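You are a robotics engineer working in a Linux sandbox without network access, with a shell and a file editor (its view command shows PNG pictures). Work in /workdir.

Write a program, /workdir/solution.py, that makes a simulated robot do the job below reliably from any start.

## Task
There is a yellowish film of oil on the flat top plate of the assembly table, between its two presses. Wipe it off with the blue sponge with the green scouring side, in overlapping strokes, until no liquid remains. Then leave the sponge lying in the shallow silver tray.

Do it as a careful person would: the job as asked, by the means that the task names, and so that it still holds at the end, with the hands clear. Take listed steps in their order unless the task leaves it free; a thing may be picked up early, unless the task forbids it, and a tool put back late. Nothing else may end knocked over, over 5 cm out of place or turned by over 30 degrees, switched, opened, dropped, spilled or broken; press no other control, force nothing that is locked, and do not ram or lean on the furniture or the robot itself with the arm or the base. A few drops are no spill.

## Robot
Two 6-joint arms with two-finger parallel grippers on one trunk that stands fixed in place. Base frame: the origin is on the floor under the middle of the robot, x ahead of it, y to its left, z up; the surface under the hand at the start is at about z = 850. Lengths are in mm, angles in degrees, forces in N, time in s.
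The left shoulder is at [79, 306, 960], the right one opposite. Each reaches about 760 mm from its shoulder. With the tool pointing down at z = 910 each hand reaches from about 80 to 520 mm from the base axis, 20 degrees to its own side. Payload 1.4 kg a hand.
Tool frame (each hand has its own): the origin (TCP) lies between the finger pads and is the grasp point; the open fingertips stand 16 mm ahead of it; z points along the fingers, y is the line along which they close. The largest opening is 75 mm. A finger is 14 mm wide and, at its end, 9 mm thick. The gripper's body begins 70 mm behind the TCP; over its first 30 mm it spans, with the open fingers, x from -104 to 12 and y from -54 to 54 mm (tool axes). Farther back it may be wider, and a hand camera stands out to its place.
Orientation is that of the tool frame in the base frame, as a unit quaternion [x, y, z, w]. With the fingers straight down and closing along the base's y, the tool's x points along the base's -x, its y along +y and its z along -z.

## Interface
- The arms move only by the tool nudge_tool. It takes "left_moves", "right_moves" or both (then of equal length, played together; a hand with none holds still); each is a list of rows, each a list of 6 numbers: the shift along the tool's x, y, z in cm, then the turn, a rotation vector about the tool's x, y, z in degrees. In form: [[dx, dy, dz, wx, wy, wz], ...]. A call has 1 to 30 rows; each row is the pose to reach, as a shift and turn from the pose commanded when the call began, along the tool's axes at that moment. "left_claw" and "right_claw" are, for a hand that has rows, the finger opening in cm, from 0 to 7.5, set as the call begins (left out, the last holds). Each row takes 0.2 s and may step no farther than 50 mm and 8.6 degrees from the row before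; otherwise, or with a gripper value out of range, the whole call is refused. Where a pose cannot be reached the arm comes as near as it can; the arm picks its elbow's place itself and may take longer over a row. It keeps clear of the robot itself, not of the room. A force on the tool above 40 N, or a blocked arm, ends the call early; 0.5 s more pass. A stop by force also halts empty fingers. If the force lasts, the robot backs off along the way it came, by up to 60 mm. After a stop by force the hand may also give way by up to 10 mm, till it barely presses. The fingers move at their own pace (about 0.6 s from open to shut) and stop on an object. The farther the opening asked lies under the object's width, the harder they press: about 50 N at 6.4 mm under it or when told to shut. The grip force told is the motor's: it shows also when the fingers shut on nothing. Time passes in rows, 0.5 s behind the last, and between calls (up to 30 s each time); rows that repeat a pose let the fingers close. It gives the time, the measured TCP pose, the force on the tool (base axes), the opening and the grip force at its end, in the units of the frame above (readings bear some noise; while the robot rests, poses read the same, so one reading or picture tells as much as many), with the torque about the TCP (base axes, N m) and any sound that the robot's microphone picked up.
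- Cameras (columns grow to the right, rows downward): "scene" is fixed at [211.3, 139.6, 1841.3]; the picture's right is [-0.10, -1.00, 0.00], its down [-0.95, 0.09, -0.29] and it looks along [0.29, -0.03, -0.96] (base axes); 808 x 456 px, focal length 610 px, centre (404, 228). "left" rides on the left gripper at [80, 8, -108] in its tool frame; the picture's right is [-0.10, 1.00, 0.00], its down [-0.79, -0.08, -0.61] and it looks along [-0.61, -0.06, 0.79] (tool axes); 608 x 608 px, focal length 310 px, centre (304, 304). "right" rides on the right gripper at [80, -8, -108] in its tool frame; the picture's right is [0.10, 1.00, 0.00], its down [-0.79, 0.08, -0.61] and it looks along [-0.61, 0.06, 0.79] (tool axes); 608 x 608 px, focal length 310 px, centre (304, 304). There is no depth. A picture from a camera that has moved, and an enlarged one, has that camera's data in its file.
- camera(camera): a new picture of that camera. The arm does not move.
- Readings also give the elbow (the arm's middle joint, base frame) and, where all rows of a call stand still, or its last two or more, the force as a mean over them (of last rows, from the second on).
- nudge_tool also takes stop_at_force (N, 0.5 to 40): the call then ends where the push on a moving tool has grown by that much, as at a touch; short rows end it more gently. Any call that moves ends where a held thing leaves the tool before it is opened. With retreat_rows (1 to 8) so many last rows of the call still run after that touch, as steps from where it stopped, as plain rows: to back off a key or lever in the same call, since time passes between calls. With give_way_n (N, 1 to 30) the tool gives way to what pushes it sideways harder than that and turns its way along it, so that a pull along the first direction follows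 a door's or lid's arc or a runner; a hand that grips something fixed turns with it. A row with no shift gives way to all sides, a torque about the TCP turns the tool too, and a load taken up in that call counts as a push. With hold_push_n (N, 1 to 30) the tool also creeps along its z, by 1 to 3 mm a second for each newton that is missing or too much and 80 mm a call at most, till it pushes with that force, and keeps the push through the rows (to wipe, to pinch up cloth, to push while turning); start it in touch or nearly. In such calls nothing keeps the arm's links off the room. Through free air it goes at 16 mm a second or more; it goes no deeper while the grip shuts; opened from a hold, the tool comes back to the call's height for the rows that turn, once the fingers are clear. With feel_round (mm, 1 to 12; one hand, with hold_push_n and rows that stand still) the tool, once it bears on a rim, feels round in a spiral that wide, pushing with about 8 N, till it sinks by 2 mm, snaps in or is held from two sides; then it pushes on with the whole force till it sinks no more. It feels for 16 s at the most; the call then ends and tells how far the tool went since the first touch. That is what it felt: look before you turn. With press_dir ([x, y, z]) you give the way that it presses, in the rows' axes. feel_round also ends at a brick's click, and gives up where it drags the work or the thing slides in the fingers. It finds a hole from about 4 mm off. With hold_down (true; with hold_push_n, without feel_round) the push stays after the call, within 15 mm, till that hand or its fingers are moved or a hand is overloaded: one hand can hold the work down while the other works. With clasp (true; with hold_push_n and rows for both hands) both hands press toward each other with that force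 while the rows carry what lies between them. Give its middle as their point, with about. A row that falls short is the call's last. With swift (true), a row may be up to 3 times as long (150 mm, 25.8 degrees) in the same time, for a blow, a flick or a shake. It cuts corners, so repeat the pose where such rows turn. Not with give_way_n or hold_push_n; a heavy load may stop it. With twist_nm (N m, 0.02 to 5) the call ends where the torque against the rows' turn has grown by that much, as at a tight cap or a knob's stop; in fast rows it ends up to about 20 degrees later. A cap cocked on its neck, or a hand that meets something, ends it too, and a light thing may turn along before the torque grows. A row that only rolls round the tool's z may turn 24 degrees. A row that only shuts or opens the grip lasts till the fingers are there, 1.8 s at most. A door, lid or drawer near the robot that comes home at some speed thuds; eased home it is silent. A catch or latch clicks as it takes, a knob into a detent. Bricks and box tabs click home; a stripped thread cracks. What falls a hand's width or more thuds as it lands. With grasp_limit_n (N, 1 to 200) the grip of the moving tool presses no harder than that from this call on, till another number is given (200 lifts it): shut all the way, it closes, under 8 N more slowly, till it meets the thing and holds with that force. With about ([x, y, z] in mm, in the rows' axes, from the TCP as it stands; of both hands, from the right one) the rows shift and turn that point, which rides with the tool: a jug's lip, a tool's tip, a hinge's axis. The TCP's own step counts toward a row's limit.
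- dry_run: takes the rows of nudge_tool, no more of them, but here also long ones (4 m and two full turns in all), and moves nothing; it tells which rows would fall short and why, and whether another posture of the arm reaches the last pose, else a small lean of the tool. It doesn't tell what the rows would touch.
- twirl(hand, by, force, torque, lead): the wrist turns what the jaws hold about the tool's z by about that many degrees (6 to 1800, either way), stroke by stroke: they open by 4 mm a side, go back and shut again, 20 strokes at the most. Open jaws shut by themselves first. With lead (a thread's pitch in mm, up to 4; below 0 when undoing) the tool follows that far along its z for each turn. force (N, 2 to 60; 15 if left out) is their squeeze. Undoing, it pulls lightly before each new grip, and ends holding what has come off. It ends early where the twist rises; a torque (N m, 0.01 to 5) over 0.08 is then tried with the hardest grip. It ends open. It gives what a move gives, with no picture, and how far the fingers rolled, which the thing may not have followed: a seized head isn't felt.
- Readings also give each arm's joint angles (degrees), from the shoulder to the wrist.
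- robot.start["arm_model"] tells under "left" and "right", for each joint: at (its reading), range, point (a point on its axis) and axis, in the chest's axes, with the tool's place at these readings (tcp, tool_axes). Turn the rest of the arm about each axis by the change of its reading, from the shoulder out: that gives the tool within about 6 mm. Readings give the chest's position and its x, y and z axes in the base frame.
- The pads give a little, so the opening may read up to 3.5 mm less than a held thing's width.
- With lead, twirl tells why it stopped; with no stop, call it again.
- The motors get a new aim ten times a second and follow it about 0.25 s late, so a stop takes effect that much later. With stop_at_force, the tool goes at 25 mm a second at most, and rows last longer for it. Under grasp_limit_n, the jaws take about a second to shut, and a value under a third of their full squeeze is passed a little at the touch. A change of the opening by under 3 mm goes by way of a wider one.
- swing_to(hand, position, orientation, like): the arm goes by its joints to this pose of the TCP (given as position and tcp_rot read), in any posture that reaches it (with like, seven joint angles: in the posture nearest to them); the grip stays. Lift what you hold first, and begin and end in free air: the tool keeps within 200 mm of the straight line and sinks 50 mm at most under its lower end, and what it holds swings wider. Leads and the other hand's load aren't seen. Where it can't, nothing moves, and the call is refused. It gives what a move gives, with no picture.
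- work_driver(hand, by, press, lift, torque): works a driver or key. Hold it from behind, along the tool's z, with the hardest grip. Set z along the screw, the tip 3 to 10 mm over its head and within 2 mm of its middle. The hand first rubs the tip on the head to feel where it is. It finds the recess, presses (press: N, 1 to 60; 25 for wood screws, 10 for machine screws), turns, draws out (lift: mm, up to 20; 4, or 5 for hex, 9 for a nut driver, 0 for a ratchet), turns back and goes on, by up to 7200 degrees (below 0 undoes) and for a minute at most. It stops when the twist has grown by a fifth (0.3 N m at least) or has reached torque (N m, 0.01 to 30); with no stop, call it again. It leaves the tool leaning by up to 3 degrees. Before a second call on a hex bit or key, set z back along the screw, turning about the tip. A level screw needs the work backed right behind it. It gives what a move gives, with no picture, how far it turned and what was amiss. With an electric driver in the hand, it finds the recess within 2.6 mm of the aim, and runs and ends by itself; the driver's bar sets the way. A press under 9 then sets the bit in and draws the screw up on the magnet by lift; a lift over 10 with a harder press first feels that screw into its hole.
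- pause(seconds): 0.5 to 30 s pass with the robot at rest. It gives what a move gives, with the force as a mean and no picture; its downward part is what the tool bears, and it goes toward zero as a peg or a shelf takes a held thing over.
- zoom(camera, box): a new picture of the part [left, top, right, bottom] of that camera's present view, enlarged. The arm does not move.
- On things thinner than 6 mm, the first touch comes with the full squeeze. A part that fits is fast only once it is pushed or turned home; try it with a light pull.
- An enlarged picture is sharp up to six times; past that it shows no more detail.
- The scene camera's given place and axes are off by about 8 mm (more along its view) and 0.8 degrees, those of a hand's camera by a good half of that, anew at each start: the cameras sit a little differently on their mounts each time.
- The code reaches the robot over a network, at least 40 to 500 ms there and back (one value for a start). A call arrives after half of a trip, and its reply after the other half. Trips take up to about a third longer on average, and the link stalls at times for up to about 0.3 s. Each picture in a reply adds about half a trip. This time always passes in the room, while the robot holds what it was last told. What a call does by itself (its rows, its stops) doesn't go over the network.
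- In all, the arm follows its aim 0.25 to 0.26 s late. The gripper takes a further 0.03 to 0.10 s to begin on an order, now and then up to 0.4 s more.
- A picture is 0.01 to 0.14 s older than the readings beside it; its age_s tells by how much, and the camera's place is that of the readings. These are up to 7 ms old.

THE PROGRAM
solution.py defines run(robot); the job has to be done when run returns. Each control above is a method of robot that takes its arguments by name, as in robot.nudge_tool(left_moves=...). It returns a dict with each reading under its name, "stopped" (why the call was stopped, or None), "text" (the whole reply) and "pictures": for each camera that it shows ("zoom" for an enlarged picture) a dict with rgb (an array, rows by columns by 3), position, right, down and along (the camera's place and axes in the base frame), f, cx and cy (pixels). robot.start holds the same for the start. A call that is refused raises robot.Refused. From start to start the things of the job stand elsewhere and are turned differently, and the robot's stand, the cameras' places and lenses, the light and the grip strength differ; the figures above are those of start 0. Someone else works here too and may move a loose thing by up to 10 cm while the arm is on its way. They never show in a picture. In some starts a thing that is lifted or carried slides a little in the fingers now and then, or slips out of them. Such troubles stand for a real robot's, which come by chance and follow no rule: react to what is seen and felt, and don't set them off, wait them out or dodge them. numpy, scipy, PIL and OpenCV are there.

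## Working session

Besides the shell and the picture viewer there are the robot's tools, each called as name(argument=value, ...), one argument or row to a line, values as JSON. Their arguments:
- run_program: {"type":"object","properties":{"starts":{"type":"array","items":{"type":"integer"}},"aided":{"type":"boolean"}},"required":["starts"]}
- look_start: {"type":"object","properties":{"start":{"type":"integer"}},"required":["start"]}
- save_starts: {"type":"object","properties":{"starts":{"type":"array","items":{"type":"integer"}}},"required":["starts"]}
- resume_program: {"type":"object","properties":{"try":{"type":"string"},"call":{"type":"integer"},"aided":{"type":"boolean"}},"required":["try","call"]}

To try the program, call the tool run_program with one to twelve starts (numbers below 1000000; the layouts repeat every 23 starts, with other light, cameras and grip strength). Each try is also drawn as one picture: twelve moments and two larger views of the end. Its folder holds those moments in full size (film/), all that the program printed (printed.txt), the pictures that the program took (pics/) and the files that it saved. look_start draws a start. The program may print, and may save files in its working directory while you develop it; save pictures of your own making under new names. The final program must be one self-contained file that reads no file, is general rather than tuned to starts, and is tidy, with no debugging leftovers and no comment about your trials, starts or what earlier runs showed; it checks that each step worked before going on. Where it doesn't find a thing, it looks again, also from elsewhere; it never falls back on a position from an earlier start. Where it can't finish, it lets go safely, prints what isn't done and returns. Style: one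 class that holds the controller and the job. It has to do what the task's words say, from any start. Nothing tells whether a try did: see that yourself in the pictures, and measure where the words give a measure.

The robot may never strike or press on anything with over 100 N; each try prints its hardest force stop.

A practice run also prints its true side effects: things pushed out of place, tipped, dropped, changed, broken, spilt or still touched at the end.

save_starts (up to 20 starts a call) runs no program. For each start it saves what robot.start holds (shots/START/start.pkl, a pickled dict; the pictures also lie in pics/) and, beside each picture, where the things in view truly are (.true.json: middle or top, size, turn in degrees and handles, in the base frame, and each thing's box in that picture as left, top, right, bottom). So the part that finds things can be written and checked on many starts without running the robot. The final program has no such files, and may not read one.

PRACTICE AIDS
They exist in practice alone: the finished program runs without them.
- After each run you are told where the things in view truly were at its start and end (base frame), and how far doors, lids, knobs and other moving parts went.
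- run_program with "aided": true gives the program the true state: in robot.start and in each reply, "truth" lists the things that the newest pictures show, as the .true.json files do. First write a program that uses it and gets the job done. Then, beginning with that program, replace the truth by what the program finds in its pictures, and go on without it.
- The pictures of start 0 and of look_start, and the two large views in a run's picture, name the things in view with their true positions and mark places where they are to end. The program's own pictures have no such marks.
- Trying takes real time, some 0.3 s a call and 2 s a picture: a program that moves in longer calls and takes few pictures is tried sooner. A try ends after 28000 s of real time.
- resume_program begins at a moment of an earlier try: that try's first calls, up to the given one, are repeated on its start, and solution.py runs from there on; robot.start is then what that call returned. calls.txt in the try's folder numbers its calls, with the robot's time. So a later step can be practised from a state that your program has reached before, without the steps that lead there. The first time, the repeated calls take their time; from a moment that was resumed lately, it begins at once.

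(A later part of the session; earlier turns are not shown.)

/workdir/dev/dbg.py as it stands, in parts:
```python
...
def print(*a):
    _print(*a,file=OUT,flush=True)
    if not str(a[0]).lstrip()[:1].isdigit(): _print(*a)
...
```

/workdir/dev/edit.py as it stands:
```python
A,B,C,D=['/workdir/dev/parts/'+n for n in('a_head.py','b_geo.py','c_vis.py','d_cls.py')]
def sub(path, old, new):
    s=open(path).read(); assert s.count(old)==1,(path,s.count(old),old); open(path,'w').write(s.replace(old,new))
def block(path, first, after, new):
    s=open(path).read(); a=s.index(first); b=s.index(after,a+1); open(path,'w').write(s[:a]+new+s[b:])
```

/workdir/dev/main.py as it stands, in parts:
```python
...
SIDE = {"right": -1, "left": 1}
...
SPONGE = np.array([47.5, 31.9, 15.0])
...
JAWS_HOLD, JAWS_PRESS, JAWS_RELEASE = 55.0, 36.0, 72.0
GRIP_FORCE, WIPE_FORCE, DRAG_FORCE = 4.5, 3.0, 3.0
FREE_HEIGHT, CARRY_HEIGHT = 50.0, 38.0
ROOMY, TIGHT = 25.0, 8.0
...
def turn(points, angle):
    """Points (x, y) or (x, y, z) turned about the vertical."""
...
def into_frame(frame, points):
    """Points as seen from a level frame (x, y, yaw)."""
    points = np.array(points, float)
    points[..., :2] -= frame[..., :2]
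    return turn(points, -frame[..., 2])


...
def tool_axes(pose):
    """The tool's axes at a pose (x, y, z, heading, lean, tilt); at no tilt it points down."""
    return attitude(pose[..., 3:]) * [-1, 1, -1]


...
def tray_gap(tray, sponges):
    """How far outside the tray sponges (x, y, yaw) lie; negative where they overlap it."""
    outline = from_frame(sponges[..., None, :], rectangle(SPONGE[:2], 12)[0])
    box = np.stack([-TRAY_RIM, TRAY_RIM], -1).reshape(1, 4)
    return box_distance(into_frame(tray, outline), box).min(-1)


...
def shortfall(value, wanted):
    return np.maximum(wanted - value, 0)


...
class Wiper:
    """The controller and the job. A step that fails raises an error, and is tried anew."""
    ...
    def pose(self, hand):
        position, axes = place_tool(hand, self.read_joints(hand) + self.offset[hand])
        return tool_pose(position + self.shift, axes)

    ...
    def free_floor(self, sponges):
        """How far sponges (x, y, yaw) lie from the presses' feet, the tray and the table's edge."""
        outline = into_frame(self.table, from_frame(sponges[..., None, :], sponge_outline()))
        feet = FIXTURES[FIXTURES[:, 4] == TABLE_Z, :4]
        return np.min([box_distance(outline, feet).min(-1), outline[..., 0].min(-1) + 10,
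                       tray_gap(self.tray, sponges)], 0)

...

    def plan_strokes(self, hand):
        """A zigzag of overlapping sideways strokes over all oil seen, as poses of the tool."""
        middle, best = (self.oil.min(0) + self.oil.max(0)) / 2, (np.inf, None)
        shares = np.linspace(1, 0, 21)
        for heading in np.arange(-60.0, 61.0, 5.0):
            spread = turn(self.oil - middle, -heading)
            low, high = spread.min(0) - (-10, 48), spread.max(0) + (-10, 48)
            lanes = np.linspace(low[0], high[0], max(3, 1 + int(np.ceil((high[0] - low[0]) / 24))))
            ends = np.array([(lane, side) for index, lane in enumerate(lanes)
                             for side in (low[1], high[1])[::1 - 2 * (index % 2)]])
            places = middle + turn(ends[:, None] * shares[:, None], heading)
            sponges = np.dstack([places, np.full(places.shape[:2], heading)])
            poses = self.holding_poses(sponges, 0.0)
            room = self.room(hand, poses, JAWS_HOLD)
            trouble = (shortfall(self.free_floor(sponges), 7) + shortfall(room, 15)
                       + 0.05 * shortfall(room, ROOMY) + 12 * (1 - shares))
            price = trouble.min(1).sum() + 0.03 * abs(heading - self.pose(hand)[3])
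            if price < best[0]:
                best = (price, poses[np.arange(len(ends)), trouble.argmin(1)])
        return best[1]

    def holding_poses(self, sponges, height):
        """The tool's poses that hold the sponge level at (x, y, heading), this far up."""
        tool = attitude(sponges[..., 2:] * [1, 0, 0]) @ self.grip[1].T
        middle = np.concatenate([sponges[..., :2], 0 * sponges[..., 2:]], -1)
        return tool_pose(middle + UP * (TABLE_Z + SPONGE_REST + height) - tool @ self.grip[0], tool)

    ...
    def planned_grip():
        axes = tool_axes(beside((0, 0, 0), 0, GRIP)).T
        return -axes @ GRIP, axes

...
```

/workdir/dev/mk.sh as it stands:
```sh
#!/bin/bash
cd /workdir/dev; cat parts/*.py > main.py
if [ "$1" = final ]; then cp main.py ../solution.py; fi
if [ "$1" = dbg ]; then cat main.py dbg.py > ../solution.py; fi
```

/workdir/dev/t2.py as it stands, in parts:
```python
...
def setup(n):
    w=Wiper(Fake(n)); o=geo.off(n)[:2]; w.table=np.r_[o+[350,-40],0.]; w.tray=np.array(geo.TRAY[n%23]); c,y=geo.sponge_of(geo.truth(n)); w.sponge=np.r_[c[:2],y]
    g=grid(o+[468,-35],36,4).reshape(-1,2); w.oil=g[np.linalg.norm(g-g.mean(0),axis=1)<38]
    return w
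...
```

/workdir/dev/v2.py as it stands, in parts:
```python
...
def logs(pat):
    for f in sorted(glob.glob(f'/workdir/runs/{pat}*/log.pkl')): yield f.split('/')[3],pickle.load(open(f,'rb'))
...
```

```bash
cd /workdir/dev; grep -v ' send ' ../runs/029_start13/dbg.txt | cut -c1-210 | sed -n '/FAULT/,$p' | head -120; grep -v ' send ' ../runs/028_start22/dbg.txt | cut -c1-190 | sed -n '/FAULT/,$p' | grep -v follow | head -70
```

```text
FAULT drop_rim3
184.6 plan_place r [ 654.6 -131.8  887.7   53.6   -8.5   38.5] price 2.6
204.5  follow r err [-0.8  1.9 -6.3 -0.   0.3 -0.3] press  F [-1.7, 0.3, -3.0] true [ 602.  -173.   911.    56.3  934. ]
209.6 travel r want [ 595.9 -202.5  921.7   53.6   -8.5   38.5] err [-2.6  2.  -4.1 -0.3  1.3 -0.1] room -10
213.2 follow r err [ -3.8   1.6 -19.4   1.1   1.5  -0.7] press  F [-9.9, 1.5, -19.7] true [ 579.  -173.   882.    41.1  913. ]
Checking the grip: injected slip.
Trying anew: the sponge is not between the fingers.
222.6  follow r err [-0.8  7.3 -7.3  1.4  1.4  1.5] press  F [2.4, 2.3, -11.1] true [ 579.  -173.   882.    41.1  913. ]
222.6 let_go r 
Trying anew: there is no free way for the right hand.
Trying anew: there is no free way for the right hand.
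Trying anew: there is no free way for the right hand.
267.3   follow r err [ 2.9 -3.5  5.4 -0.4 -0.5  0.7] press  F [0.3, 2.8, -2.2] true [ 579.  -173.   882.    41.1  913. ]
267.3  travel r want [ 217.2 -380.   986.    10.3    0.    25.6] err [ 2.9 -3.5  5.4 -0.4 -0.5  0.7] room 76
268.1  anchor r 
268.1 park r 
268.1 locate_tray   [ 682.  -102.2   56. ] true [ 675.  -93. -122.]
268.1 locate_sponge   [ 585.  -182.6   31. ] true [ 579.  -173.   882.    41.1  913. ] margin -62.8 truemargin -59.4
268.1  oil_in   [] view 1.00
268.1 oil_left   False
268.1 plan_place r [ 658.7 -126.2  885.9   52.5   -8.9   40.1] price 2.5
268.1 plan_place l [677.6 -53.2 894.1 -34.2  19.3  59. ] price 17.3
289.6   follow r err [ 0.7 -5.4  7.5 -0.8 -0.5  1.9] press  F [-3.8, -1.0, -1.5] true [ 579.  -173.   882.    41.1  913. ]
290.6  travel r want [ 545.6 -152.6  938.   -37.2    0.    47.6] err [0.5 0.7 0.8 0.2 0.  0. ] room 37
290.6  sight r err [5.6 2.8 1.3] [ 0. -0.  0.] true [ 579.  -173.   882.    41.1  913. ]
290.6  accept   off [-1.1  0.6  0.3 -0.7  0.9 -2.7] shift [1.1 7.6 0. ] resid (array([0.3, 0. , 0.4]), array([ 0., -0.,  0.]))
292.9   follow r err [-0.7  0.7 -0.4 -0.1 -0.1  0.1] press  F [-3.7, -0.6, -0.1] true [ 579.  -173.   882.    41.1  913. ]
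292.9  go r want [ 577.5 -176.8  918.   -37.2    0.    47.6] err [-0.7  0.7 -0.4 -0.1 -0.1  0.1] room 32
294.9  follow r err [ 3.6  1.5  5.3 -0.1  0.9  0.8] press  F [0.2, 0.2, 2.1] true [ 577.  -177.   881.    39.2  901. ]
296.6  follow r err [ 2.5  2.  -0.6  0.6  0.7 -0.2] press (0, 3.0) F [1.7, 1.4, 4.2] true [ 576.  -177.   879.    39.6  898. ]
303.0  follow r err [ -4.8   2.5 -11.5   0.2  -1.8  -1.6] press (3.0, 3.0) F [-3.1, -4.5, -1.1] true [ 581. -162.  882.  124.  898.]
304.6  follow r err [ 2.1  0.9 13.7  0.3  1.9  0.7] press (3.0, 0) F [0.4, 0.6, -1.9] true [ 581. -162.  882.  124.  898.]
306.1   follow r err [ 2.  -0.1 15.   0.4  1.8  0.4] press  F [-0.8, -0.3, -2.4] true [ 581. -162.  882.  124.  898.]
306.1  let_go r 
306.1 drag   
322.5   follow r err [ 1.5 -1.2 -1.  -0.1  0.  -0.1] press  F [-0.3, 2.6, -2.5] true [ 581. -162.  882.  124.  898.]
322.5  travel r want [ 213.2 -380.   993.5    7.9    0.    28.1] err [ 1.5 -1.2 -1.  -0.1  0.  -0.1] room 76
323.3  anchor r 
323.3 park r 
323.3 locate_tray   [ 682.  -102.2   56. ] true [ 675.  -93. -122.]
323.3 locate_sponge   [ 590.  -168.6  122. ] true [ 581. -162.  882.  124.  898.] margin -40.4 truemargin -42.2
323.3  oil_in   [] view 1.00
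323.3 oil_left   False
323.3 plan_place r [ 658.1 -127.3  882.5   51.3   -8.9   42.9] price 2.3
323.3 plan_place l [ 639.7 -108.4  894.   -24.6  -22.    59. ] price 21.5
345.6   follow r err [-2.1 -0.8  1.5  0.3 -0.4 -0.3] press  F [-1.6, -0.6, 0.2] true [ 581. -162.  882.  124.  898.]
345.6  travel r want [ 549.7 -144.   938.   -29.3    0.    53.7] err [-2.1 -0.8  1.5  0.3 -0.4 -0.3] room 48
345.6  sight r err [-4.5 -3.2  0.7] [-0.  0. -0.] true [ 581. -162.  882.  124.  898.]
345.6  accept   off [-0.3  0.7  0.2 -0.6  1.  -2. ] shift [7.1 3.8 0. ] resid (array([0.1, 0. , 0.5]), array([-0.,  0.,  0.]))
347.9   follow r err [ 0.1 -0.8  0.3  0.2 -0.1 -0.1] press  F [-3.0, -0.8, -0.4] true [ 581. -162.  882.  124.  898.]
347.9  go r want [ 584.6 -163.5  918.   -29.3    0.    53.7] err [ 0.1 -0.8  0.3  0.2 -0.1 -0.1] room 32
349.9  follow r err [ 2.6  0.   4.8 -0.4 -0.1  1. ] press  F [0.8, 0.5, 1.0] true [ 581. -162.  882.  124.  898.]
351.5  follow r err [ 1.9 -1.  -1.2 -0.1 -0.3  0.3] press (0, 3.0) F [0.6, 1.3, 3.1] true [ 580. -162.  881.  124.  898.]
357.9  follow r err [-8.  -3.1 -0.9  0.1 -0.6 -1.9] press (3.0, 3.0) F [3.1, 1.5, -0.6] true [ 549.  -163.   877.   136.8  905. ]
359.5  follow r err [ 0.3  1.2 -1.7  0.2  0.2 -0.1] press (3.0, 0) F [-3.2, -2.1, 1.2] true [ 549.  -163.   877.   136.8  905. ]
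361.4   follow r err [ 3.4 -0.5 15.4 -0.7  0.4  2.7] press  F [-0.1, -1.7, -2.7] true [ 549.  -163.   877.   136.8  905. ]
361.4  let_go r 
361.4 drag   
372.6   follow r err [ 1.  -1.8 -0.9 -0.   0.1 -0.3] press  F [1.8, 1.7, -0.8] true [ 549.  -163.   877.   136.8  905. ]
372.6  travel r want [ 217.9 -380.   983.    10.1    0.    22.9] err [ 1.  -1.8 -0.9 -0.   0.1 -0.3] room 77
373.4  anchor r 
373.4 park r 
373.4 locate_tray   [ 682.  -102.2   56. ] true [ 675.  -93. -122.]
373.4 locate_sponge   [ 552.  -171.6  135. ] true [ 549.  -163.   877.   136.8  905. ] margin -63.1 truemargin -64.0
373.4  oil_in   [] view 1.00
373.4 oil_left   False
373.4 plan_place r [ 661.1 -123.6  881.6   51.4   -8.3   43.5] price 2.1
373.4 plan_place l [674.1 -58.5 893.7 -34.4  22.   58.9] price 17.3
392.1   follow r err [ 0.8 -0.7  4.4 -0.3 -0.2  0.8] press  F [-3.3, -2.7, -1.0] true [ 549.  -163.   877.   136.8  905. ]
393.1  travel r want [ 506.9 -144.1  938.   -25.3    0.    43.4] err [0.6 2.  3.1 0.2 0.4 0.1] room 34
393.1  sight r err [ 6.6  2.  -3.7] [ 0. -0. -0.] true [ 549.  -163.   877.   136.8  905. ]
393.1  accept   off [-1.   0.1  0.4 -0.1  1.2 -2.6] shift [1.3 9.9 0. ] resid (array([ 0.4,  0. , -0.3]), array([ 0., -0., -0.]))
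395.4   follow r err [-2.2 -1.1 -1.  -0.5 -0.2 -0.1] press  F [-4.2, -1.9, -0.4] true [ 549.  -163.   877.   136.8  905. ]
396.4  go r want [ 543.  -161.2  918.   -25.3    0.    43.4] err [ 0.3  0.4 -0.3 -0.2  0.2 -0. ] room 32
398.4  follow r err [2.8 1.9 4.3 0.1 0.7 0.5] press  F [-0.1, 0.4, 1.9] true [ 544.  -166.   876.   127.3  903. ]
400.1  follow r err [-0.7  2.2 -3.6  0.4  0.2 -0.7] press (0, 3.0) F [-0.3, -0.1, 3.3] true [ 541.  -166.   873.   130.6  901. ]
405.3  follow r err [-8.6 -2.4 -0.1  0.3 -0.3 -1.5] press (3.0, 3.0) F [2.7, 1.6, -0.7] true [ 526.  -166.   866.   129.6  882. ]
406.9  follow r err [-0.2 -1.4 -1.3 -0.1 -0.3 -0.2] press (3.0, 0) F [-3.8, -2.4, 0.3] true [ 526.  -166.   866.   129.6  882. ]
408.7   follow r err [ 2.6  1.6 13.8  0.5  0.9  2.2] press  F [0.6, -2.3, -4.8] true [ 526.  -166.   866.   129.6  882. ]
408.7  let_go r 
408.7 drag   
420.6   follow r err [ 1.1 -0.5 -1.2  0.3  0.1  0.1] press  F [-0.4, 1.1, -2.5] true [ 526.  -166.   866.   129.6  882. ]
420.6  travel r want [ 210.  -380.   981.4    7.7    0.    23. ] err [ 1.1 -0.5 -1.2  0.3  0.1  0.1] room 75
421.5  anchor r 
421.5 park r 
421.5 locate_tray   [ 682.  -102.2   56. ] true [ 675.  -93. -122.]
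421.5 locate_sponge   [ 532.  -170.6  129. ] true [ 526.  -166.   866.   129.6  882. ] margin -81.8 truemargin -83.7
421.5  oil_in   [] view 1.00
421.5 oil_left   False
421.5 plan_place r [ 657.6 -128.1  882.4   51.4   -9.2   43.1] price 2.3
421.5 plan_place l [660.  -78.2 893.8 -45.9  22.   59. ] price 22.5
440.8   follow r err [-0.2  1.8  4.   0.2  0.5  0.6] press  F [-4.3, -2.7, -1.7] true [ 526.  -166.   866.   129.6  882. ]
441.8  travel r want [ 506.9 -139.5  928.   -51.     0.    44. ] err [ 0.2 -0.3  0.1 -0.2  0.1 -0.2] room 25
441.8  sight r err [-2.2 -3.1  0.8] [-1.4  0.5 -0.8] true [ 526.  -166.   866.   129.6  882. ]
441.8  accept   off [-0.6  0.   0.5 -0.1  0.9 -2.2] shift [5.8 8.5 0. ] resid (array([ 0.3, -0.2, -0.1]), array([-1.1,  0.6, -0.6]))
443.6   follow r err [ 1.2  0.7 -0.7 -0.1  0.2  0.1] press  F [0.3, 1.4, 1.7] true [ 526.  -166.   866.   129.6  882. ]
446.7  go r want [ 513.2 -147.3  906.   -51.     0.    44. ] err [ 1.2 -0.7  0.4  0.1  0.   0.2] room 18
446.7  sight r err [ 0.4  0.2 -0.7] [-0.9  0.7 -0.4] true [ 526.  -166.   866.   129.6  882. ]
446.7  accept   off [-0.6 -0.1  0.5 -0.2  0.9 -2.2] shift [5.4 8.2 0. ] resid (array([ 0.4, -0.1, -0.2]), array([-0.9,  0.6, -0.4]))
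452.5   follow r err [ 0.7  1.   1.  -0.1  0.2 -0.2] press  F [-0.3, 0.3, 1.5] true [ 526.  -166.   866.   129.6  882. ]
452.5  go r want [ 515.7 -150.4  873.   -51.     0.    44. ] err [ 0.7  1.   1.  -0.1  0.2 -0.2] room 23
455.0 pick r 
457.2  follow r err [-0.  -1.5 -2.7  0.  -0.3 -0.1] press  F [0.8, -0.8, -2.7] true [ 522. -166.  902.  130.  919.]
457.2 go r want [ 512.2 -145.6  911.   -51.1    0.1   44. ] err [-0.  -1.5 -2.7  0.  -0.3 -0.1] room 25
457.2 check_grip r off [-1.  -0.1  0.6] rot [ 0.1 -1.4 -0.1] grip 56.9/3.1 believed [ 527.7 -166.6  901.8  -50.9   -1.6   -0.2] true [ 522. -166.  902.  130.  919.]
457.2  locate_tray   [ 683.  -101.2   56. ] true [ 675.  -93. -122.]
457.2  plan_place r [ 660.3 -124.5  882.2   50.6   -7.7   42.8] price 2.4
472.9   follow r err [ 0.  -0.8 -0.6 -0.2 -0.3 -0.4] press  F [-7.5, -1.5, -1.6] true [ 661.  -102.   913.    53.6  934. ]
472.9  travel r want [ 652.1 -126.8  916.2   50.6   -7.7   42.8] err [ 0.  -0.8 -0.6 -0.2 -0.3 -0.4] room 31
472.9  check_grip r off [-0.6  1.2  1. ] rot [ 1.5 -1.4  0. ] grip 56.9/3.4 believed [ 668.1 -108.   908.8   52.    -9.4   -1.8] true [ 661.  -102.   913.    53.6  934. ]
472.9  tray_moved   False (array([ 683. , -104.2,   57. ]), np.float32(0.31084484))
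476.8   follow r err [-1.8 -0.4 -0.4  0.3  0.4 -0.2] press  F [-1.9, -0.4, 1.6] true [ 663.  -101.   896.    53.6  916. ]
476.8  go r want [ 656.2 -125.7  899.2   50.6   -7.7   42.8] err [-1.8 -0.4 -0.4  0.3  0.4 -0.2] room 27
480.1  follow r err [-0.3  2.  -2.5  0.   0.2  0.3] press  F [-1.5, -1.1, 0.9] true [669.  -99.  877.   53.5 897. ]
484.3   follow r err [ 2.6  1.   0.6 -0.3 -0.2  0.2] press  F [0.0, 0.3, -2.5] true [ 671.  -102.   870.    52.2  886. ]
484.3  let_go r 
484.3 place r 
501.7   follow r err [ 1.8 -1.  -2.  -0.2  0.1  0.1] press  F [0.5, 1.3, 1.1] true [ 671.  -102.   870.    52.2  886. ]
501.7  travel r want [ 218.4 -380.   979.8   15.2    0.    21.4] err [ 1.8 -1.  -2.  -0.2  0.1  0.1] room 73
502.6  anchor r 
FAULT drop_rim4
189.6 plan_place r [683.5   8.8 889.2  67.2 -21.   52.4] price 7.2
205.2 travel r want [650.8 -54.8 922.6  67.2 -21.   52.4] err [-1.7 -1.7 -2.9  0.1  0.5 -0.3] room -9
Checking the grip: injected slip.
Trying anew: the sponge is not between the fingers.
218.3 let_go r 
249.2  travel r want [ 215.5 -380.   982.6   11.7    0.    17.9] err [ 2.1 -2.5  1.9  0.1 -0.4  0. ] room 77
250.4 park r 
250.4 locate_tray   [712.   77.6  77. ] true [ 707.   74. -103.]
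250.4 locate_sponge   [666.  -16.2  82. ] true [659.  -23.  881.   75.8 907. ] margin -39.1 truemargin -41.3
250.4  oil_in   [] view 1.00
250.4 oil_left   False
250.4 plan_place r [684.4  12.6 888.3  66.6 -21.8  52.2] price 6.9
250.4 plan_place l [683.1  74.4 879.5 -13.1   2.9  47.6] price 6.5
278.6  travel r want [630.9 -36.8 938.   29.7   0.   48.5] err [-1.4  1.9 -1.4 -0.   0.  -0.4] room 68
278.6  sight r err [-0.7 -5.8  4.6] [-0.  0. -0.] true [659.  -23.  881.   75.8 907. ]
278.6  accept   off [0.9 0.3 0.3 2.7 1.9 0.8] shift [18.7  5.1  0. ] resid (array([ 0.1, -0.5,  0.9]), array([-0.,  0., -0.]))
291.2  go r want [665.6 -17.  918.   29.7   0.   48.5] err [ 1.1  0.3  2.2  0.  -0.2  0.3] room 40
313.7  let_go r 
313.7 drag   
330.5  travel r want [ 227.  -380.   973.7   11.7    0.    16.6] err [-1.   0.9 -1.8 -0.   0.3 -0. ] room 79
331.6 park r 
331.6 locate_tray   [711.   77.6  76.5] true [ 706.   74. -103.]
331.6 locate_sponge   [660.  -46.2  45. ] true [655.  -48.  878.   53.3 907. ] margin -74.3 truemargin -72.1
331.6  oil_in   [] view 1.00
331.6 oil_left   False
331.6 plan_place r [684.6  14.6 887.8  68.3 -20.6  51.6] price 6.2
331.6 plan_place l [680.3  62.8 877.6 -13.5  -0.7  45. ] price 5.6
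359.4  travel r want [620.3 -53.2 938.   11.6   0.   44.8] err [-1.7 -1.4 -2.4  0.1 -0.2 -0.4] room 62
359.4  sight r err [ 3.2  2.9 -2.8] [ 0. -0.  0.] true [655.  -48.  878.   53.3 907. ]
359.4  accept   off [0.  0.1 0.3 2.6 1.4 0.1] shift [11.7  9.1  0. ] resid (array([ 0.3, -0.3,  0.3]), array([ 0., -0.,  0.]))
368.8  go r want [659.5 -45.1 918.   11.6   0.   44.8] err [-0.6 -1.1 -1.8 -0.4 -0.1 -0.2] room 19
390.6  let_go r 
390.6 drag   
409.0  travel r want [ 222.8 -380.   985.5   16.4    0.    19.2] err [-0.5 -0.6 -0.9 -0.1  0.5 -0.6] room 76
410.1 park r 
410.1 locate_tray   [711.   77.6  76.5] true [ 706.   74. -103.]
410.1 locate_sponge   [552.  -66.2  -2. ] true [547.  -72.  866.  178.1 882. ] margin -115.4 truemargin -116.3
410.1  oil_in   [] view 1.00
410.1 oil_left   False
410.1 plan_place r [684.4  12.5 889.5  69.3 -22.   52.5] price 6.9
410.1 plan_place l [676.   49.4 878.4 -13.4  -0.6  47.7] price 6.2
430.6  travel r want [512.  -64.8 928.   -2.    0.   44. ] err [0.2 1.3 3.7 0.4 0.1 0.1] room 39
430.6  sight r err [-2.1 -1.7 -2. ] [-0.5  0.7  0.6] true [547.  -72.  866.  178.1 882. ]
430.6  accept   off [ 0.2  0.2 -0.1  2.5  1.5  0.4] shift [12.6  7.4  0. ] resid (array([ 0.1, -0.6, -0.2]), array([-0.1,  0.4,  0.5]))
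435.9  go r want [522.  -65.1 906.   -2.    0.   44. ] err [-0.8  0.3  0.1  0.1 -0.  -0. ] room 38
435.9  sight r err [ 0.8 -3.   0.9] [-0.2  0.2  0.3] true [547.  -72.  866.  178.1 882. ]
435.9  accept   off [0.2 0.1 0.1 2.7 1.5 0.4] shift [13.3  9.9  0. ] resid (array([ 0.2, -1.1,  0.1]), array([-0.3,  0.4,  0.3]))
440.6  go r want [526.  -65.3 873.   -2.    0.   44. ] err [ 1.6  0.9  1.3 -0.2  0.1 -0.1] room 41
443.3 pick r 
447.1 go r want [520.9 -64.2 911.2  -2.1   0.1  43.9] err [0.7 1.  0.3 0.2 0.2 0.1] room 49
447.1 check_grip r off [-0.5  0.5 -0.2] rot [ 0.5 -0.4  0.2] grip 57.7/2.4 believed [547.1 -63.6 904.2  -1.4  -0.1   0.2] true [543.  -71.  904.  178.1 920. ]
447.1  locate_tray   [711.   77.6  76.5] true [ 706.   74. -103.]
447.1  plan_place r [684.8  12.6 888.8  69.6 -21.2  52.5] price 6.3
464.7  travel r want [677.3   8.8 922.8  69.6 -21.2  52.5] err [-1.5  0.2 -1.1  0.3  0.3 -0.2] room 27
464.7  check_grip r off [-0.3  0.4 -0.6] rot [ 0.8 -0.8 -0.7] grip 57.7/3.2 believed [685.8  33.5 917.9  70.6 -21.7   7.3] true [679.   28.  919.   74.4 949. ]
464.7  tray_moved   False (array([711. ,  74.6,  78. ]), np.float32(0.28241387))
478.4  go r want [681.1  10.7 905.8  69.6 -21.2  52.5] err [-1.3 -1.3 -6.1  0.1  0.2 -0.3] room 35
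487.6  let_go r 
487.6 place r 
513.2  travel r want [ 222.  -380.   993.4   15.1    0.    24. ] err [ 0.1  0.2  1.2 -0.1 -0.1  0.1] room 75
514.3 park r 
514.3 locate_tray   [711.   77.6  76.5] true [ 706.   74. -103.]
514.3 locate_sponge   [700.   32.8  66. ] true [696.   28.  870.   67.1 886. ] margin 14.8 truemargin 14.0
514.3  oil_in   [] view 1.00
514.3 oil_left   False
The oil is wiped off.
The sponge lies in the tray.
```

```bash
cd /workdir/dev; cat > t10.py <<'E'
from t2 import *; from v2 import logs
import main,inspect,textwrap
src=textwrap.dedent(inspect.getsource(Wiper.plan_strokes))
for name,log in list(logs('025'))+list(logs('026')):
    n=int(name.split('start')[1])%23; w=setup(n); st=[e for e in log if e[0]=='check_grip'][0][2]
    w.table,w.tray,w.oil=st['table'],st['tray'],st['oil']; w.grip=w.planned_grip(); h=[e for e in log if e[0]=='check_grip'][0][1]
    P=st['pose']; w.pose=lambda k,f=w.pose:P if k==h else np.array([215,380*SIDE[k],985,-15*SIDE[k],0,20.])
    line=''
    for m in(7,13):
        ns=dict(vars(main)); exec(src.replace('(sponges), 7)','(sponges), %d)'%m),ns); p=ns['plan_strokes'](w,h)
        A=tool_axes(p); S=np.c_[p[:,:2]+(A@w.grip[0])[:,:2],p[:,3]]
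        cnt=0
        for a,b in zip(S[::2],S[1::2]):
            s=np.linspace(a,b,30); loc=into_frame(s[:,None],np.tile(w.oil,(30,1,1)))
            cnt=cnt+(np.abs(loc)<SPONGE[:2]-10).all(-1).any(0)
        path=np.vstack([np.linspace(a,b,20) for a,b in zip(S,S[1:])])
        line+=' | m%d head %.0f n %d passes min %d gap %.0f len %s'%(m,p[0,3],len(p),cnt.min(),tray_gap(w.tray,path).min(),np.linalg.norm(S[::2,:2]-S[1::2,:2],axis=1))
    print(name,n,h[0],line)
E
python3 t10.py
```

```text
025_start107 15 r  | m7 head 10 n 6 passes min 2 gap 71 len [171. 171. 171.] | m13 head 10 n 6 passes min 2 gap 71 len [171. 171. 171.]
025_start108 16 l  | m7 head 5 n 6 passes min 2 gap 46 len [172. 172. 172.] | m13 head 5 n 6 passes min 2 gap 46 len [172. 172. 172.]
025_start110 18 r  | m7 head 10 n 8 passes min 2 gap 13 len [176. 176. 176. 176.] | m13 head 10 n 8 passes min 2 gap 13 len [176. 176. 176. 176.]
025_start111 19 r  | m7 head 20 n 6 passes min 2 gap -2 len [170. 170. 170.] | m13 head 20 n 6 passes min 2 gap -2 len [170. 170. 170.]
025_start112 20 r  | m7 head 30 n 6 passes min 2 gap 18 len [169. 165. 169.] | m13 head 30 n 6 passes min 2 gap 18 len [169. 165. 169.]
025_start113 21 r  | m7 head 40 n 6 passes min 2 gap 51 len [169. 169. 169.] | m13 head 35 n 6 passes min 2 gap 61 len [170. 170. 170.]
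025_start114 22 r  | m7 head 10 n 6 passes min 2 gap 27 len [170. 170. 170.] | m13 head 10 n 6 passes min 2 gap 27 len [170. 170. 170.]
025_start118 3 r  | m7 head -0 n 8 passes min 2 gap -3 len [178. 178. 178. 130.] | m13 head -5 n 8 passes min 2 gap -1 len [180. 180. 176. 101.]
026_start230 0 r  | m7 head 20 n 6 passes min 2 gap 8 len [169. 169. 169.] | m13 head 15 n 6 passes min 2 gap 17 len [170. 170. 170.]
026_start232 2 r  | m7 head 5 n 6 passes min 2 gap 163 len [174. 174. 174.] | m13 head 5 n 6 passes min 2 gap 163 len [174. 174. 174.]
026_start233 3 r  | m7 head -0 n 8 passes min 2 gap -2 len [174. 178. 178. 130.] | m13 head -5 n 8 passes min 2 gap 1 len [175. 180. 175. 105.]
026_start234 4 r  | m7 head 15 n 6 passes min 2 gap 88 len [172. 172. 172.] | m13 head 15 n 6 passes min 2 gap 88 len [172. 172. 172.]
026_start238 8 r  | m7 head 35 n 6 passes min 2 gap 117 len [168. 168. 168.] | m13 head 35 n 6 passes min 2 gap 117 len [168. 168. 168.]
026_start240 10 r  | m7 head -0 n 6 passes min 2 gap 35 len [172. 172. 172.] | m13 head -0 n 6 passes min 2 gap 35 len [172. 172. 172.]
026_start241 11 r  | m7 head 20 n 8 passes min 2 gap 8 len [175. 175. 175. 175.] | m13 head 15 n 8 passes min 2 gap 14 len [175. 175. 175. 175.]
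026_start242 12 r  | m7 head 40 n 6 passes min 2 gap 15 len [170. 170. 170.] | m13 head 35 n 6 passes min 2 gap 13 len [171. 171. 171.]
026_start247 17 r  | m7 head 40 n 6 passes min 2 gap 91 len [168. 168. 168.] | m13 head 35 n 6 passes min 2 gap 88 len [169. 169. 169.]
026_start249 19 r  | m7 head 15 n 6 passes min 2 gap -2 len [172. 172. 172.] | m13 head 15 n 6 passes min 2 gap -2 len [172. 172. 172.]
026_start251 21 r  | m7 head 40 n 6 passes min 2 gap 50 len [168. 168. 168.] | m13 head 30 n 6 passes min 2 gap 71 len [169. 169. 169.]
026_start252 22 r  | m7 head 5 n 6 passes min 2 gap 34 len [172. 172. 172.] | m13 head 5 n 6 passes min 2 gap 34 len [172. 172. 172.]
```

```bash
cd /workdir/dev; python3 - <<'E'
from edit import *
block(D,'''    def plan_strokes(''','''    def holding_poses(''','''    def plan_strokes(self, hand):
        """A zigzag of overlapping sideways strokes over all oil seen, as poses of the tool.
        Its points are drawn toward the oil's middle as far as the tray and the presses demand."""
        middle, best = (self.oil.min(0) + self.oil.max(0)) / 2, (np.inf, None)
        shares = np.linspace(1, 0, 15)
        for heading in np.arange(-60.0, 61.0, 6.0):
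            spread = turn(self.oil - middle, -heading)
            low, high = spread.min(0) - STROKE_OVERRUN, spread.max(0) + STROKE_OVERRUN
            count = max(3, 1 + int(np.ceil((high[0] - low[0]) / STROKE_PITCH)))
            points = np.array([(lane, side)
                               for index, lane in enumerate(np.linspace(low[0], high[0], count))
                               for side in np.linspace(low[1], high[1], 5)[::(-1) ** index]])
            places = middle + turn(points[:, None] * shares[:, None], heading)
            sponges = np.dstack([places, np.full(places.shape[:2], heading)])
            poses = self.holding_poses(sponges, 0.0)
            room = self.room(hand, poses, JAWS_HOLD)
            trouble = (shortfall(self.free_floor(sponges), 11) + shortfall(room, 15)
                       + 0.05 * shortfall(room, ROOMY) + 12 * (1 - shares))
            price = trouble.min(1).sum() + 0.05 * abs(heading - self.pose(hand)[3])
            if price < best[0]:
                best = (price, poses[np.arange(len(points)), trouble.argmin(1)])
        return best[1]

''')
sub(A,'''FREE_HEIGHT, CARRY''','''STROKE_PITCH = 24.0
STROKE_OVERRUN = np.array([-10.0, 48.0])  # of the sponge's middle beyond the oil: ahead, sideways
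FREE_HEIGHT, CARRY''')
E
./mk.sh; cat > t10.py <<'E'
from t2 import *; from v2 import logs
for name,log in list(logs('025'))+list(logs('026'))+list(logs('024')):
    n=int(name.split('start')[1])%23; w=setup(n); st=[e for e in log if e[0]=='check_grip'][0][2]
    w.table,w.tray,w.oil=st['table'],st['tray'],st['oil']; w.grip=w.planned_grip(); h=[e for e in log if e[0]=='check_grip'][0][1]
    P=st['pose']; w.pose=lambda k,f=w.pose:P if k==h else np.array([215,380*SIDE[k],985,-15*SIDE[k],0,20.])
    t=time.time(); p=w.plan_strokes(h); t=time.time()-t
    A=tool_axes(p); S=np.c_[p[:,:2]+(A@w.grip[0])[:,:2],p[:,3]]; cnt=0
    for L in S.reshape(-1,5,3):
        s=np.vstack([np.linspace(a,b,8) for a,b in zip(L,L[1:])]); loc=into_frame(s[:,None],np.tile(w.oil,(len(s),1,1)))
        cnt=cnt+(np.abs(loc)<SPONGE[:2]-10).all(-1).any(0)
    path=np.vstack([np.linspace(a,b,20) for a,b in zip(S,S[1:])]); L=S.reshape(-1,5,3)
    print(name,n,h[0],'head %.0f passes min %d gap %.0f room %.0f len %s %.1fs'%(p[0,3],cnt.min(),tray_gap(w.tray,path).min(),w.room(h,p,55).min(),np.linalg.norm(L[:,0,:2]-L[:,-1,:2],axis=1),t))
E
python3 t10.py
```

```text
025_start107 15 r head 6 passes min 2 gap 73 room 38 len [171. 171. 171.] 0.2s
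025_start108 16 l head 6 passes min 2 gap 45 room 29 len [172. 172. 172.] 0.2s
025_start110 18 r head 6 passes min 2 gap 18 room 34 len [177. 177. 177. 177.] 0.3s
025_start111 19 r head 12 passes min 2 gap 4 room 35 len [172. 172. 172.] 0.2s
025_start112 20 r head 30 passes min 2 gap 18 room 15 len [169. 163. 169.] 0.2s
025_start113 21 r head 36 passes min 2 gap 59 room 26 len [170. 170. 170.] 0.2s
025_start114 22 r head 12 passes min 2 gap 24 room 35 len [170. 170. 170.] 0.2s
025_start118 3 r head -6 passes min 2 gap 1 room 16 len [180. 180. 167. 111.] 0.3s
026_start230 0 r head 18 passes min 2 gap 12 room 32 len [169. 169. 169.] 0.2s
026_start232 2 r head 6 passes min 2 gap 163 room 38 len [174. 174. 174.] 0.2s
026_start233 3 r head -6 passes min 2 gap 1 room 15 len [174. 180. 167. 117.] 0.3s
026_start234 4 r head 12 passes min 2 gap 95 room 33 len [172. 172. 172.] 0.2s
026_start238 8 r head 36 passes min 2 gap 115 room 25 len [168. 168. 168.] 0.2s
026_start240 10 r head -6 passes min 2 gap 40 room 19 len [173. 173. 173.] 0.2s
026_start241 11 r head 12 passes min 2 gap 19 room 32 len [176. 176. 176. 176.] 0.3s
026_start242 12 r head 36 passes min 2 gap 15 room 31 len [171. 171. 171.] 0.3s
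026_start247 17 r head 36 passes min 2 gap 88 room 32 len [169. 169. 169.] 0.2s
026_start249 19 r head 12 passes min 2 gap 4 room 34 len [172. 172. 172.] 0.3s
026_start251 21 r head 30 passes min 2 gap 71 room 32 len [169. 169. 169.] 0.2s
026_start252 22 r head 6 passes min 2 gap 32 room 39 len [172. 172. 172.] 0.2s
024_start1 1 r head 18 passes min 2 gap 20 room 32 len [171. 171. 171.] 0.2s
024_start11 11 r head 12 passes min 2 gap 19 room 32 len [175. 175. 175. 175.] 0.3s
024_start13 13 r head 6 passes min 2 gap 63 room 38 len [170. 170. 170.] 0.2s
024_start14 14 l head 6 passes min 2 gap 17 room 30 len [175. 175. 175. 175.] 0.3s
024_start5 5 r head 30 passes min 2 gap 71 room 30 len [178. 178. 178. 178.] 0.3s
024_start6 6 r head 36 passes min 2 gap 53 room 32 len [169. 169. 169.] 0.2s
024_start7 7 r head -0 passes min 2 gap 1 room 34 len [168. 168. 168.] 0.2s
024_start9 9 r head 30 passes min 2 gap 14 room 32 len [171. 171. 171.] 0.2s
```

```bash
cd /workdir/dev; sed -i 's/shortfall(self.free_floor(sponges), 11) + shortfall(room, 15)/shortfall(self.free_floor(sponges), 16) + shortfall(room, 15)/' parts/d_cls.py; ./mk.sh; python3 t10.py | awk '$9<25 || $7<2 || $10<25'
```

```text
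025_start110 18 r head 6 passes min 2 gap 18 room 34 len [177. 177. 177. 177.] 0.3s
025_start111 19 r head 6 passes min 2 gap 5 room 36 len [172. 172. 172.] 0.2s
025_start112 20 r head 30 passes min 2 gap 18 room 15 len [169. 163. 169.] 0.2s
025_start114 22 r head 12 passes min 2 gap 24 room 35 len [170. 170. 170.] 0.2s
025_start118 3 r head -6 passes min 1 gap 1 room 16 len [180. 180. 167.  87.] 0.3s
026_start230 0 r head 12 passes min 2 gap 23 room 34 len [170. 170. 170.] 0.2s
026_start233 3 r head -6 passes min 2 gap 2 room 15 len [174. 180. 167.  93.] 0.3s
026_start241 11 r head 12 passes min 2 gap 19 room 32 len [176. 176. 176. 176.] 0.3s
026_start242 12 r head 42 passes min 2 gap 15 room 21 len [158. 170. 170.] 0.2s
026_start249 19 r head 6 passes min 2 gap 6 room 39 len [173. 173. 173.] 0.2s
024_start1 1 r head 18 passes min 2 gap 20 room 32 len [171. 171. 171.] 0.2s
024_start11 11 r head 12 passes min 2 gap 19 room 32 len [175. 175. 175. 175.] 0.3s
024_start14 14 l head 6 passes min 2 gap 17 room 30 len [175. 175. 175. 175.] 0.3s
024_start7 7 r head -0 passes min 2 gap 2 room 34 len [168. 168.  97.] 0.2s
024_start9 9 r head 24 passes min 2 gap 24 room 32 len [172. 172. 172.] 0.2s
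```

```bash
cd /workdir/dev; sed -e "s/^for name,log in .*/for name,log in list(logs('024_start7'))+list(logs('026_start233')):/" t10.py > t11.py; cat >> t11.py <<'E'
    print(w.tray,w.oil.min(0),w.oil.max(0)); print(np.c_[S,tray_gap(w.tray,S),w.free_floor(S)][-10:])
E
python3 t11.py
```

```text
024_start7 7 r head -0 passes min 2 gap 2 room 34 len [168. 168.  97.] 0.2s
[ 663. -134.   95.] [502. -65.] [558.   7.]
[[ 530.   55.   -0.   52.   52.]
 [ 530.   13.   -0.   19.   19.]
 [ 530.  -29.   -0.   18.   18.]
 [ 530.  -71.   -0.   18.   18.]
 [ 530. -113.   -0.   22.   22.]
 [ 533.  -41.   -0.   15.   15.]
 [ 531.  -32.   -0.   16.   16.]
 [ 533.  -29.   -0.   15.   15.]
 [ 548.   13.   -0.    7.    7.]
 [ 548.   55.   -0.   49.   49.]]
026_start233 3 r head -6 passes min 2 gap 2 room 15 len [174. 180. 167.  93.] 0.3s
[578. -74.  88.] [414. -21.] [492.  61.]
[[451. -69.  -6.  19.  19.]
 [456. -24.  -6.  15.  15.]
 [460.  21.  -6.  13.  13.]
 [465.  66.  -6.  12.  12.]
 [467.  98.  -6.  23.  23.]
 [483.  96.  -6.  19.  19.]
 [457.  26.  -6.  16.  16.]
 [457.  19.  -6.  16.  16.]
 [456.  13.  -6.  16.  16.]
 [455.   7.  -6.  16.  16.]]
```

```bash
cd /workdir/dev; python3 - <<'E'
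from edit import *
block(D,'''    def plan_strokes(''','''    def holding_poses(''','''    def plan_strokes(self, hand):
        """A zigzag of overlapping sideways strokes over all oil seen, as poses of the tool.
        Its points are shifted, and drawn inward, as far as the tray and the presses demand."""
        middle, best = (self.oil.min(0) + self.oil.max(0)) / 2, (np.inf, None)
        shifts, shares = np.mgrid[-30:16:5, 1:0.3:-0.2].reshape(2, -1)
        for heading in np.arange(-60.0, 61.0, 6.0):
            spread = turn(self.oil - middle, -heading)
            low, high = spread.min(0) - STROKE_OVERRUN, spread.max(0) + STROKE_OVERRUN
            count = max(3, 1 + int(np.ceil((high[0] - low[0]) / STROKE_PITCH)))
            points = np.array([np.c_[lane + shifts, side * shares]
                               for index, lane in enumerate(np.linspace(low[0], high[0], count))
                               for side in np.linspace(low[1], high[1], 5)[::(-1) ** index]])
            sponges = np.insert(middle + turn(points, heading), 2, heading, axis=-1)
            poses = self.holding_poses(sponges, 0.0)
            room = self.room(hand, poses, JAWS_HOLD)
            trouble = (shortfall(self.free_floor(sponges), 14) + shortfall(room, 15)
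                       + 0.05 * shortfall(room, ROOMY) + 0.3 * np.abs(shifts) + 25 * (1 - shares))
            price = trouble.min(1).sum() + 0.05 * abs(heading - self.pose(hand)[3])
            if price < best[0]:
                best = (price, poses[np.arange(len(points)), trouble.argmin(1)])
        return best[1]

''')
E
./mk.sh; python3 t10.py; python3 t11.py
```

```text
025_start107 15 r head 6 passes min 2 gap 73 room 38 len [171. 171. 171.] 0.5s
025_start108 16 l head 6 passes min 2 gap 45 room 29 len [172. 172. 172.] 0.5s
025_start110 18 r head 6 passes min 2 gap 18 room 34 len [177. 177. 177. 177.] 0.6s
025_start111 19 r head 6 passes min 2 gap 8 room 36 len [172. 172. 172.] 0.5s
025_start112 20 r head 30 passes min 2 gap 18 room 15 len [169. 169. 169.] 0.5s
025_start113 21 r head 36 passes min 2 gap 59 room 26 len [170. 170. 170.] 0.5s
025_start114 22 r head 12 passes min 2 gap 24 room 35 len [170. 170. 170.] 0.5s
025_start118 3 r head -0 passes min 2 gap 11 room 19 len [178. 178. 178. 180.] 0.6s
026_start230 0 r head 12 passes min 2 gap 23 room 34 len [170. 170. 170.] 0.5s
026_start232 2 r head 6 passes min 2 gap 163 room 38 len [174. 174. 174.] 0.5s
026_start233 3 r head -6 passes min 2 gap 3 room 16 len [180. 180. 181. 163.] 0.6s
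026_start234 4 r head 12 passes min 2 gap 95 room 33 len [172. 172. 172.] 0.5s
026_start238 8 r head 36 passes min 2 gap 115 room 25 len [168. 168. 168.] 0.5s
026_start240 10 r head -6 passes min 2 gap 40 room 19 len [173. 173. 173.] 0.5s
026_start241 11 r head 12 passes min 2 gap 19 room 32 len [176. 176. 176. 176.] 0.6s
026_start242 12 r head 36 passes min 2 gap 15 room 31 len [171. 171. 171.] 0.5s
026_start247 17 r head 36 passes min 2 gap 88 room 32 len [169. 169. 169.] 0.5s
026_start249 19 r head -0 passes min 2 gap 7 room 31 len [172. 172. 172.] 0.5s
026_start251 21 r head 30 passes min 2 gap 71 room 32 len [169. 169. 169.] 0.5s
026_start252 22 r head 6 passes min 2 gap 32 room 39 len [172. 172. 172.] 0.5s
024_start1 1 r head 18 passes min 2 gap 20 room 32 len [171. 171. 171.] 0.5s
024_start11 11 r head 12 passes min 2 gap 19 room 32 len [175. 175. 175. 175.] 0.6s
024_start13 13 r head 6 passes min 2 gap 63 room 38 len [170. 170. 170.] 0.5s
024_start14 14 l head 6 passes min 2 gap 17 room 30 len [175. 175. 175. 175.] 0.6s
024_start5 5 r head 30 passes min 2 gap 71 room 30 len [178. 178. 178. 178.] 0.6s
024_start6 6 r head 36 passes min 2 gap 53 room 32 len [169. 169. 169.] 0.5s
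024_start7 7 r head -0 passes min 2 gap 14 room 34 len [168. 168. 168.] 0.5s
024_start9 9 r head 30 passes min 2 gap 14 room 32 len [171. 171. 171.] 0.5s
024_start7 7 r head -0 passes min 2 gap 14 room 34 len [168. 168. 168.] 0.5s
[ 663. -134.   95.] [502. -65.] [558.   7.]
[[ 530.   55.   -0.   52.   52.]
 [ 530.   13.   -0.   19.   19.]
 [ 530.  -29.   -0.   18.   18.]
 [ 530.  -71.   -0.   18.   18.]
 [ 530. -113.   -0.   22.   22.]
 [ 538. -113.   -0.   14.   14.]
 [ 533.  -71.   -0.   15.   15.]
 [ 533.  -29.   -0.   15.   15.]
 [ 533.   13.   -0.   16.   16.]
 [ 548.   55.   -0.   49.   49.]]
026_start233 3 r head -6 passes min 2 gap 3 room 16 len [180. 180. 181. 163.] 0.6s
[578. -74.  88.] [414. -21.] [492.  61.]
[[451. -69.  -6.  19.  19.]
 [456. -24.  -6.  15.  15.]
 [460.  21.  -6.  13.  13.]
 [460.  66.  -6.  17.  17.]
 [460. 112.  -6.  39.  39.]
 [487.  90.  -6.  13.  13.]
 [464.  66.  -6.  13.  13.]
 [459.  21.  -6.  14.  14.]
 [454. -24.  -6.  16.  16.]
 [455. -69.  -6.  15.  15.]]
```

```bash
cd /workdir/dev; cat geo.py | head -60; cat t1.py; cat t8.py; ls ../shots | wc -l; df -h /workdir | tail -1
```

```text
import numpy as np, cv2, pickle, json
def proj(p,P):
    d=np.asarray(P,float)-p['position']
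    z=d@p['along']
    return np.stack([p['cx']+p['f']*(d@p['right'])/z,p['cy']+p['f']*(d@p['down'])/z],-1)
def back(p,uv,z):
    uv=np.asarray(uv,float)
    r=p['along']+((uv[...,0:1]-p['cx'])*p['right']+(uv[...,1:2]-p['cy'])*p['down'])/p['f']
    return p['position']+r*((z-p['position'][2])/r[...,2:3])
def ortho(p,z,x0=250,x1=950,y0=-550,y1=400,res=1.5):
    xs=np.arange(x1,x0,-res); ys=np.arange(y1,y0,-res)
    X,Y=np.meshgrid(xs,ys,indexing='ij')
    uv=proj(p,np.stack([X,Y,np.full_like(X,z)],-1)).astype(np.float32)
    return cv2.remap(p['rgb'],uv[...,0]-.5,uv[...,1]-.5,cv2.INTER_LINEAR)
def load(s):
    return pickle.load(open(f'/workdir/shots/{s}/start.pkl','rb'))
def truth(s):
    return json.load(open(f'/workdir/shots/{s}/pics/000_scene.true.json'))['things']
OFF={0:(0,0),1:(-50,0),2:(0,-150),3:(0,50),4:(-50,0),5:(-50,-100),6:(0,-50),7:(50,0),8:(-50,-100),9:(-50,0),10:(50,0),11:(100,-50),12:(0,0),13:(-50,0),14:(50,50),15:(0,-50),16:(0,50),17:(0,-50),18:(50,-50),19:(0,0),20:(-50,100),21:(0,-50),22:(50,50)}
def off(s): return np.array([*OFF[s%23],0.])
from PIL import Image
def pic(path):
    path=path.replace('.png','')
    p=json.load(open(path+'.json'))
    for k in('position','right','down','along'): p[k]=np.array(p[k])
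    p['rgb']=np.array(Image.open(path+'.png').convert('RGB'))
    return p
TRAY={0: (650.0, -79.0, 88.0), 1: (658.0, -46.0, -131.0), 2: (768.0, -217.0, 97.0), 3: (597.0, -77.0, 89.0), 4: (666.0, -73.0, -86.0), 5: (716.0, -63.0, 8.0), 6: (716.0, -147.0, -87.0), 7: (651.0, -141.0, -86.0), 8: (726.0, -138.0, -64.0), 9: (624.0, -132.0, 97.0), 10: (701.0, -157.0, -128.0), 11: (759.0, -186.0, -109.0), 12: (676.0, -123.0, 37.0), 13: (675.0, -93.0, -122.0), 14: (721.0, 137.0, 9.0), 15: (696.0, 27.0, -105.0), 16: (712.0, 22.0, 151.0), 17: (701.0, 45.0, 147.0), 18: (748.0, -134.0, -162.0), 19: (654.0, -48.0, -47.0), 20: (678.0, 0.0, 172.0), 21: (759.0, -167.0, -59.0), 22: (707.0, 74.0, -103.0)}
def sponge_of(t):
    t=[x for x in t if x['name']=='sponge'][0]
    C=np.array(t['corners']); e=[C[(i+1)%4]-C[i] for i in range(4)]; L=[np.hypot(*v[:2]) for v in e]; v=e[int(np.argmax(L))]
    return np.array(t['centre']),np.degrees(np.arctan2(v[1],v[0]))%180
import geo,time,pickle; from main import *
np.set_printoptions(precision=1,suppress=True,linewidth=170)
R=[]
for s in range(52):
    p=geo.load(s)['pictures']['scene']; p['seen']=np.ones((456,808)); t=time.time(); f,sc,d=find_table(p); o=geo.off(s)[:2]+[350,-40]; t=time.time()-t
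    p=moved_along(p,d); c=from_frame(f,[260,0]); tr,ts=find_tray(p,c,260); tr=refine_tray(p,tr)
    sp,ss=find_sponge(p,c,290,3,np.arange(0,180,6.)); sp,ss=find_sponge(p,sp,8,1,sp[2]+np.arange(-8,8.1,1))
    T=np.array(geo.TRAY[s%23]); C,y=geo.sponge_of(geo.truth(s))
    R.append(np.r_[f-[*o,0],sc*100,d,into_frame(f,tr[:2])-(T[:2]-o),wrap(tr[2]-f[2]-T[2],180),into_frame(f,sp[:2])-(C[:2]-o),wrap(sp[2]-f[2]-y,180),t])
R=np.array(R); print('   fx fy fyaw score d | tray dx dy dyaw | sponge dx dy dyaw | t'); print(R.mean(0),R.std(0),R.min(0),R.max(0),sep='\n'); print(np.abs(R[:,5:11]).argmax(0))
import sys,re; from v2 import *
import main
np.set_printoptions(precision=1,suppress=True,linewidth=200)
m,A=Wiper.planned_grip()
src=open('parts/c_vis.py').read()
ns=dict(vars(main)); exec(src.replace("    if np.median(np.abs(fit.fun)) >","    print('res %.2f/%.2f'%(np.median(np.abs(fit.fun)),0.5 + 0.005 * np.ptp(outlines[1], axis=0).max()),end=' ')\n    if 0 and np.median(np.abs(fit.fun)) >"),ns)
for name,log in logs('024'):
    ops=[float(x) for x in re.findall(r'grip (\d+\.\d)/',open(f'/workdir/runs/{name}/dbg.txt').read())]
    L=[x for x in log if x[0]=='check_grip']
    if 'start11' in name: ops.insert(1,50.5)
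    for (tag,c,st,p,t),o in list(zip(L,ops))[:2]:
        print(name,o,end=' ')
        for pinch in(.065,.008*(63.8-o),.011*(63.8-o)):
            s=ns['fit_sponge'](p,m,A,pinch); print(A.T@(s[0]-m),end=' | ')
        print()
52
/dev/vda        252G  6.7G   75G   9% /
```

save_starts(
  starts=[70001,70002,70003,70004,70005,70006,70007,70008,70009,70010,70011,70012,70013,70014,70015,70016,70017,70018,70019,70020],
)

```text
shots/70001: start.pkl, pics/000_scene.true.json, pics/000_right.true.json, pics/000_left.true.json
shots/70002: start.pkl, pics/000_scene.true.json, pics/000_right.true.json, pics/000_left.true.json
shots/70003: start.pkl, pics/000_scene.true.json, pics/000_right.true.json, pics/000_left.true.json
shots/70004: start.pkl, pics/000_scene.true.json, pics/000_right.true.json, pics/000_left.true.json
shots/70005: start.pkl, pics/000_scene.true.json, pics/000_right.true.json, pics/000_left.true.json
shots/70006: start.pkl, pics/000_scene.true.json, pics/000_right.true.json, pics/000_left.true.json
shots/70007: start.pkl, pics/000_scene.true.json, pics/000_right.true.json, pics/000_left.true.json
shots/70008: start.pkl, pics/000_scene.true.json, pics/000_right.true.json, pics/000_left.true.json
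shots/70009: start.pkl, pics/000_scene.true.json, pics/000_right.true.json, pics/000_left.true.json
shots/70010: start.pkl, pics/000_scene.true.json, pics/000_right.true.json, pics/000_left.true.json
shots/70011: start.pkl, pics/000_scene.true.json, pics/000_right.true.json, pics/000_left.true.json
shots/70012: start.pkl, pics/000_scene.true.json, pics/000_right.true.json, pics/000_left.true.json
shots/70013: start.pkl, pics/000_scene.true.json, pics/000_right.true.json, pics/000_left.true.json
shots/70014: start.pkl, pics/000_scene.true.json, pics/000_right.true.json, pics/000_left.true.json
shots/70015: start.pkl, pics/000_scene.true.json, pics/000_right.true.json, pics/000_left.true.json
shots/70016: start.pkl, pics/000_scene.true.json, pics/000_right.true.json, pics/000_left.true.json
shots/70017: start.pkl, pics/000_scene.true.json, pics/000_right.true.json, pics/000_left.true.json
shots/70018: start.pkl, pics/000_scene.true.json, pics/000_right.true.json, pics/000_left.true.json
shots/70019: start.pkl, pics/000_scene.true.json, pics/000_right.true.json, pics/000_left.true.json
shots/70020: start.pkl, pics/000_scene.true.json, pics/000_right.true.json, pics/000_left.true.json
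```

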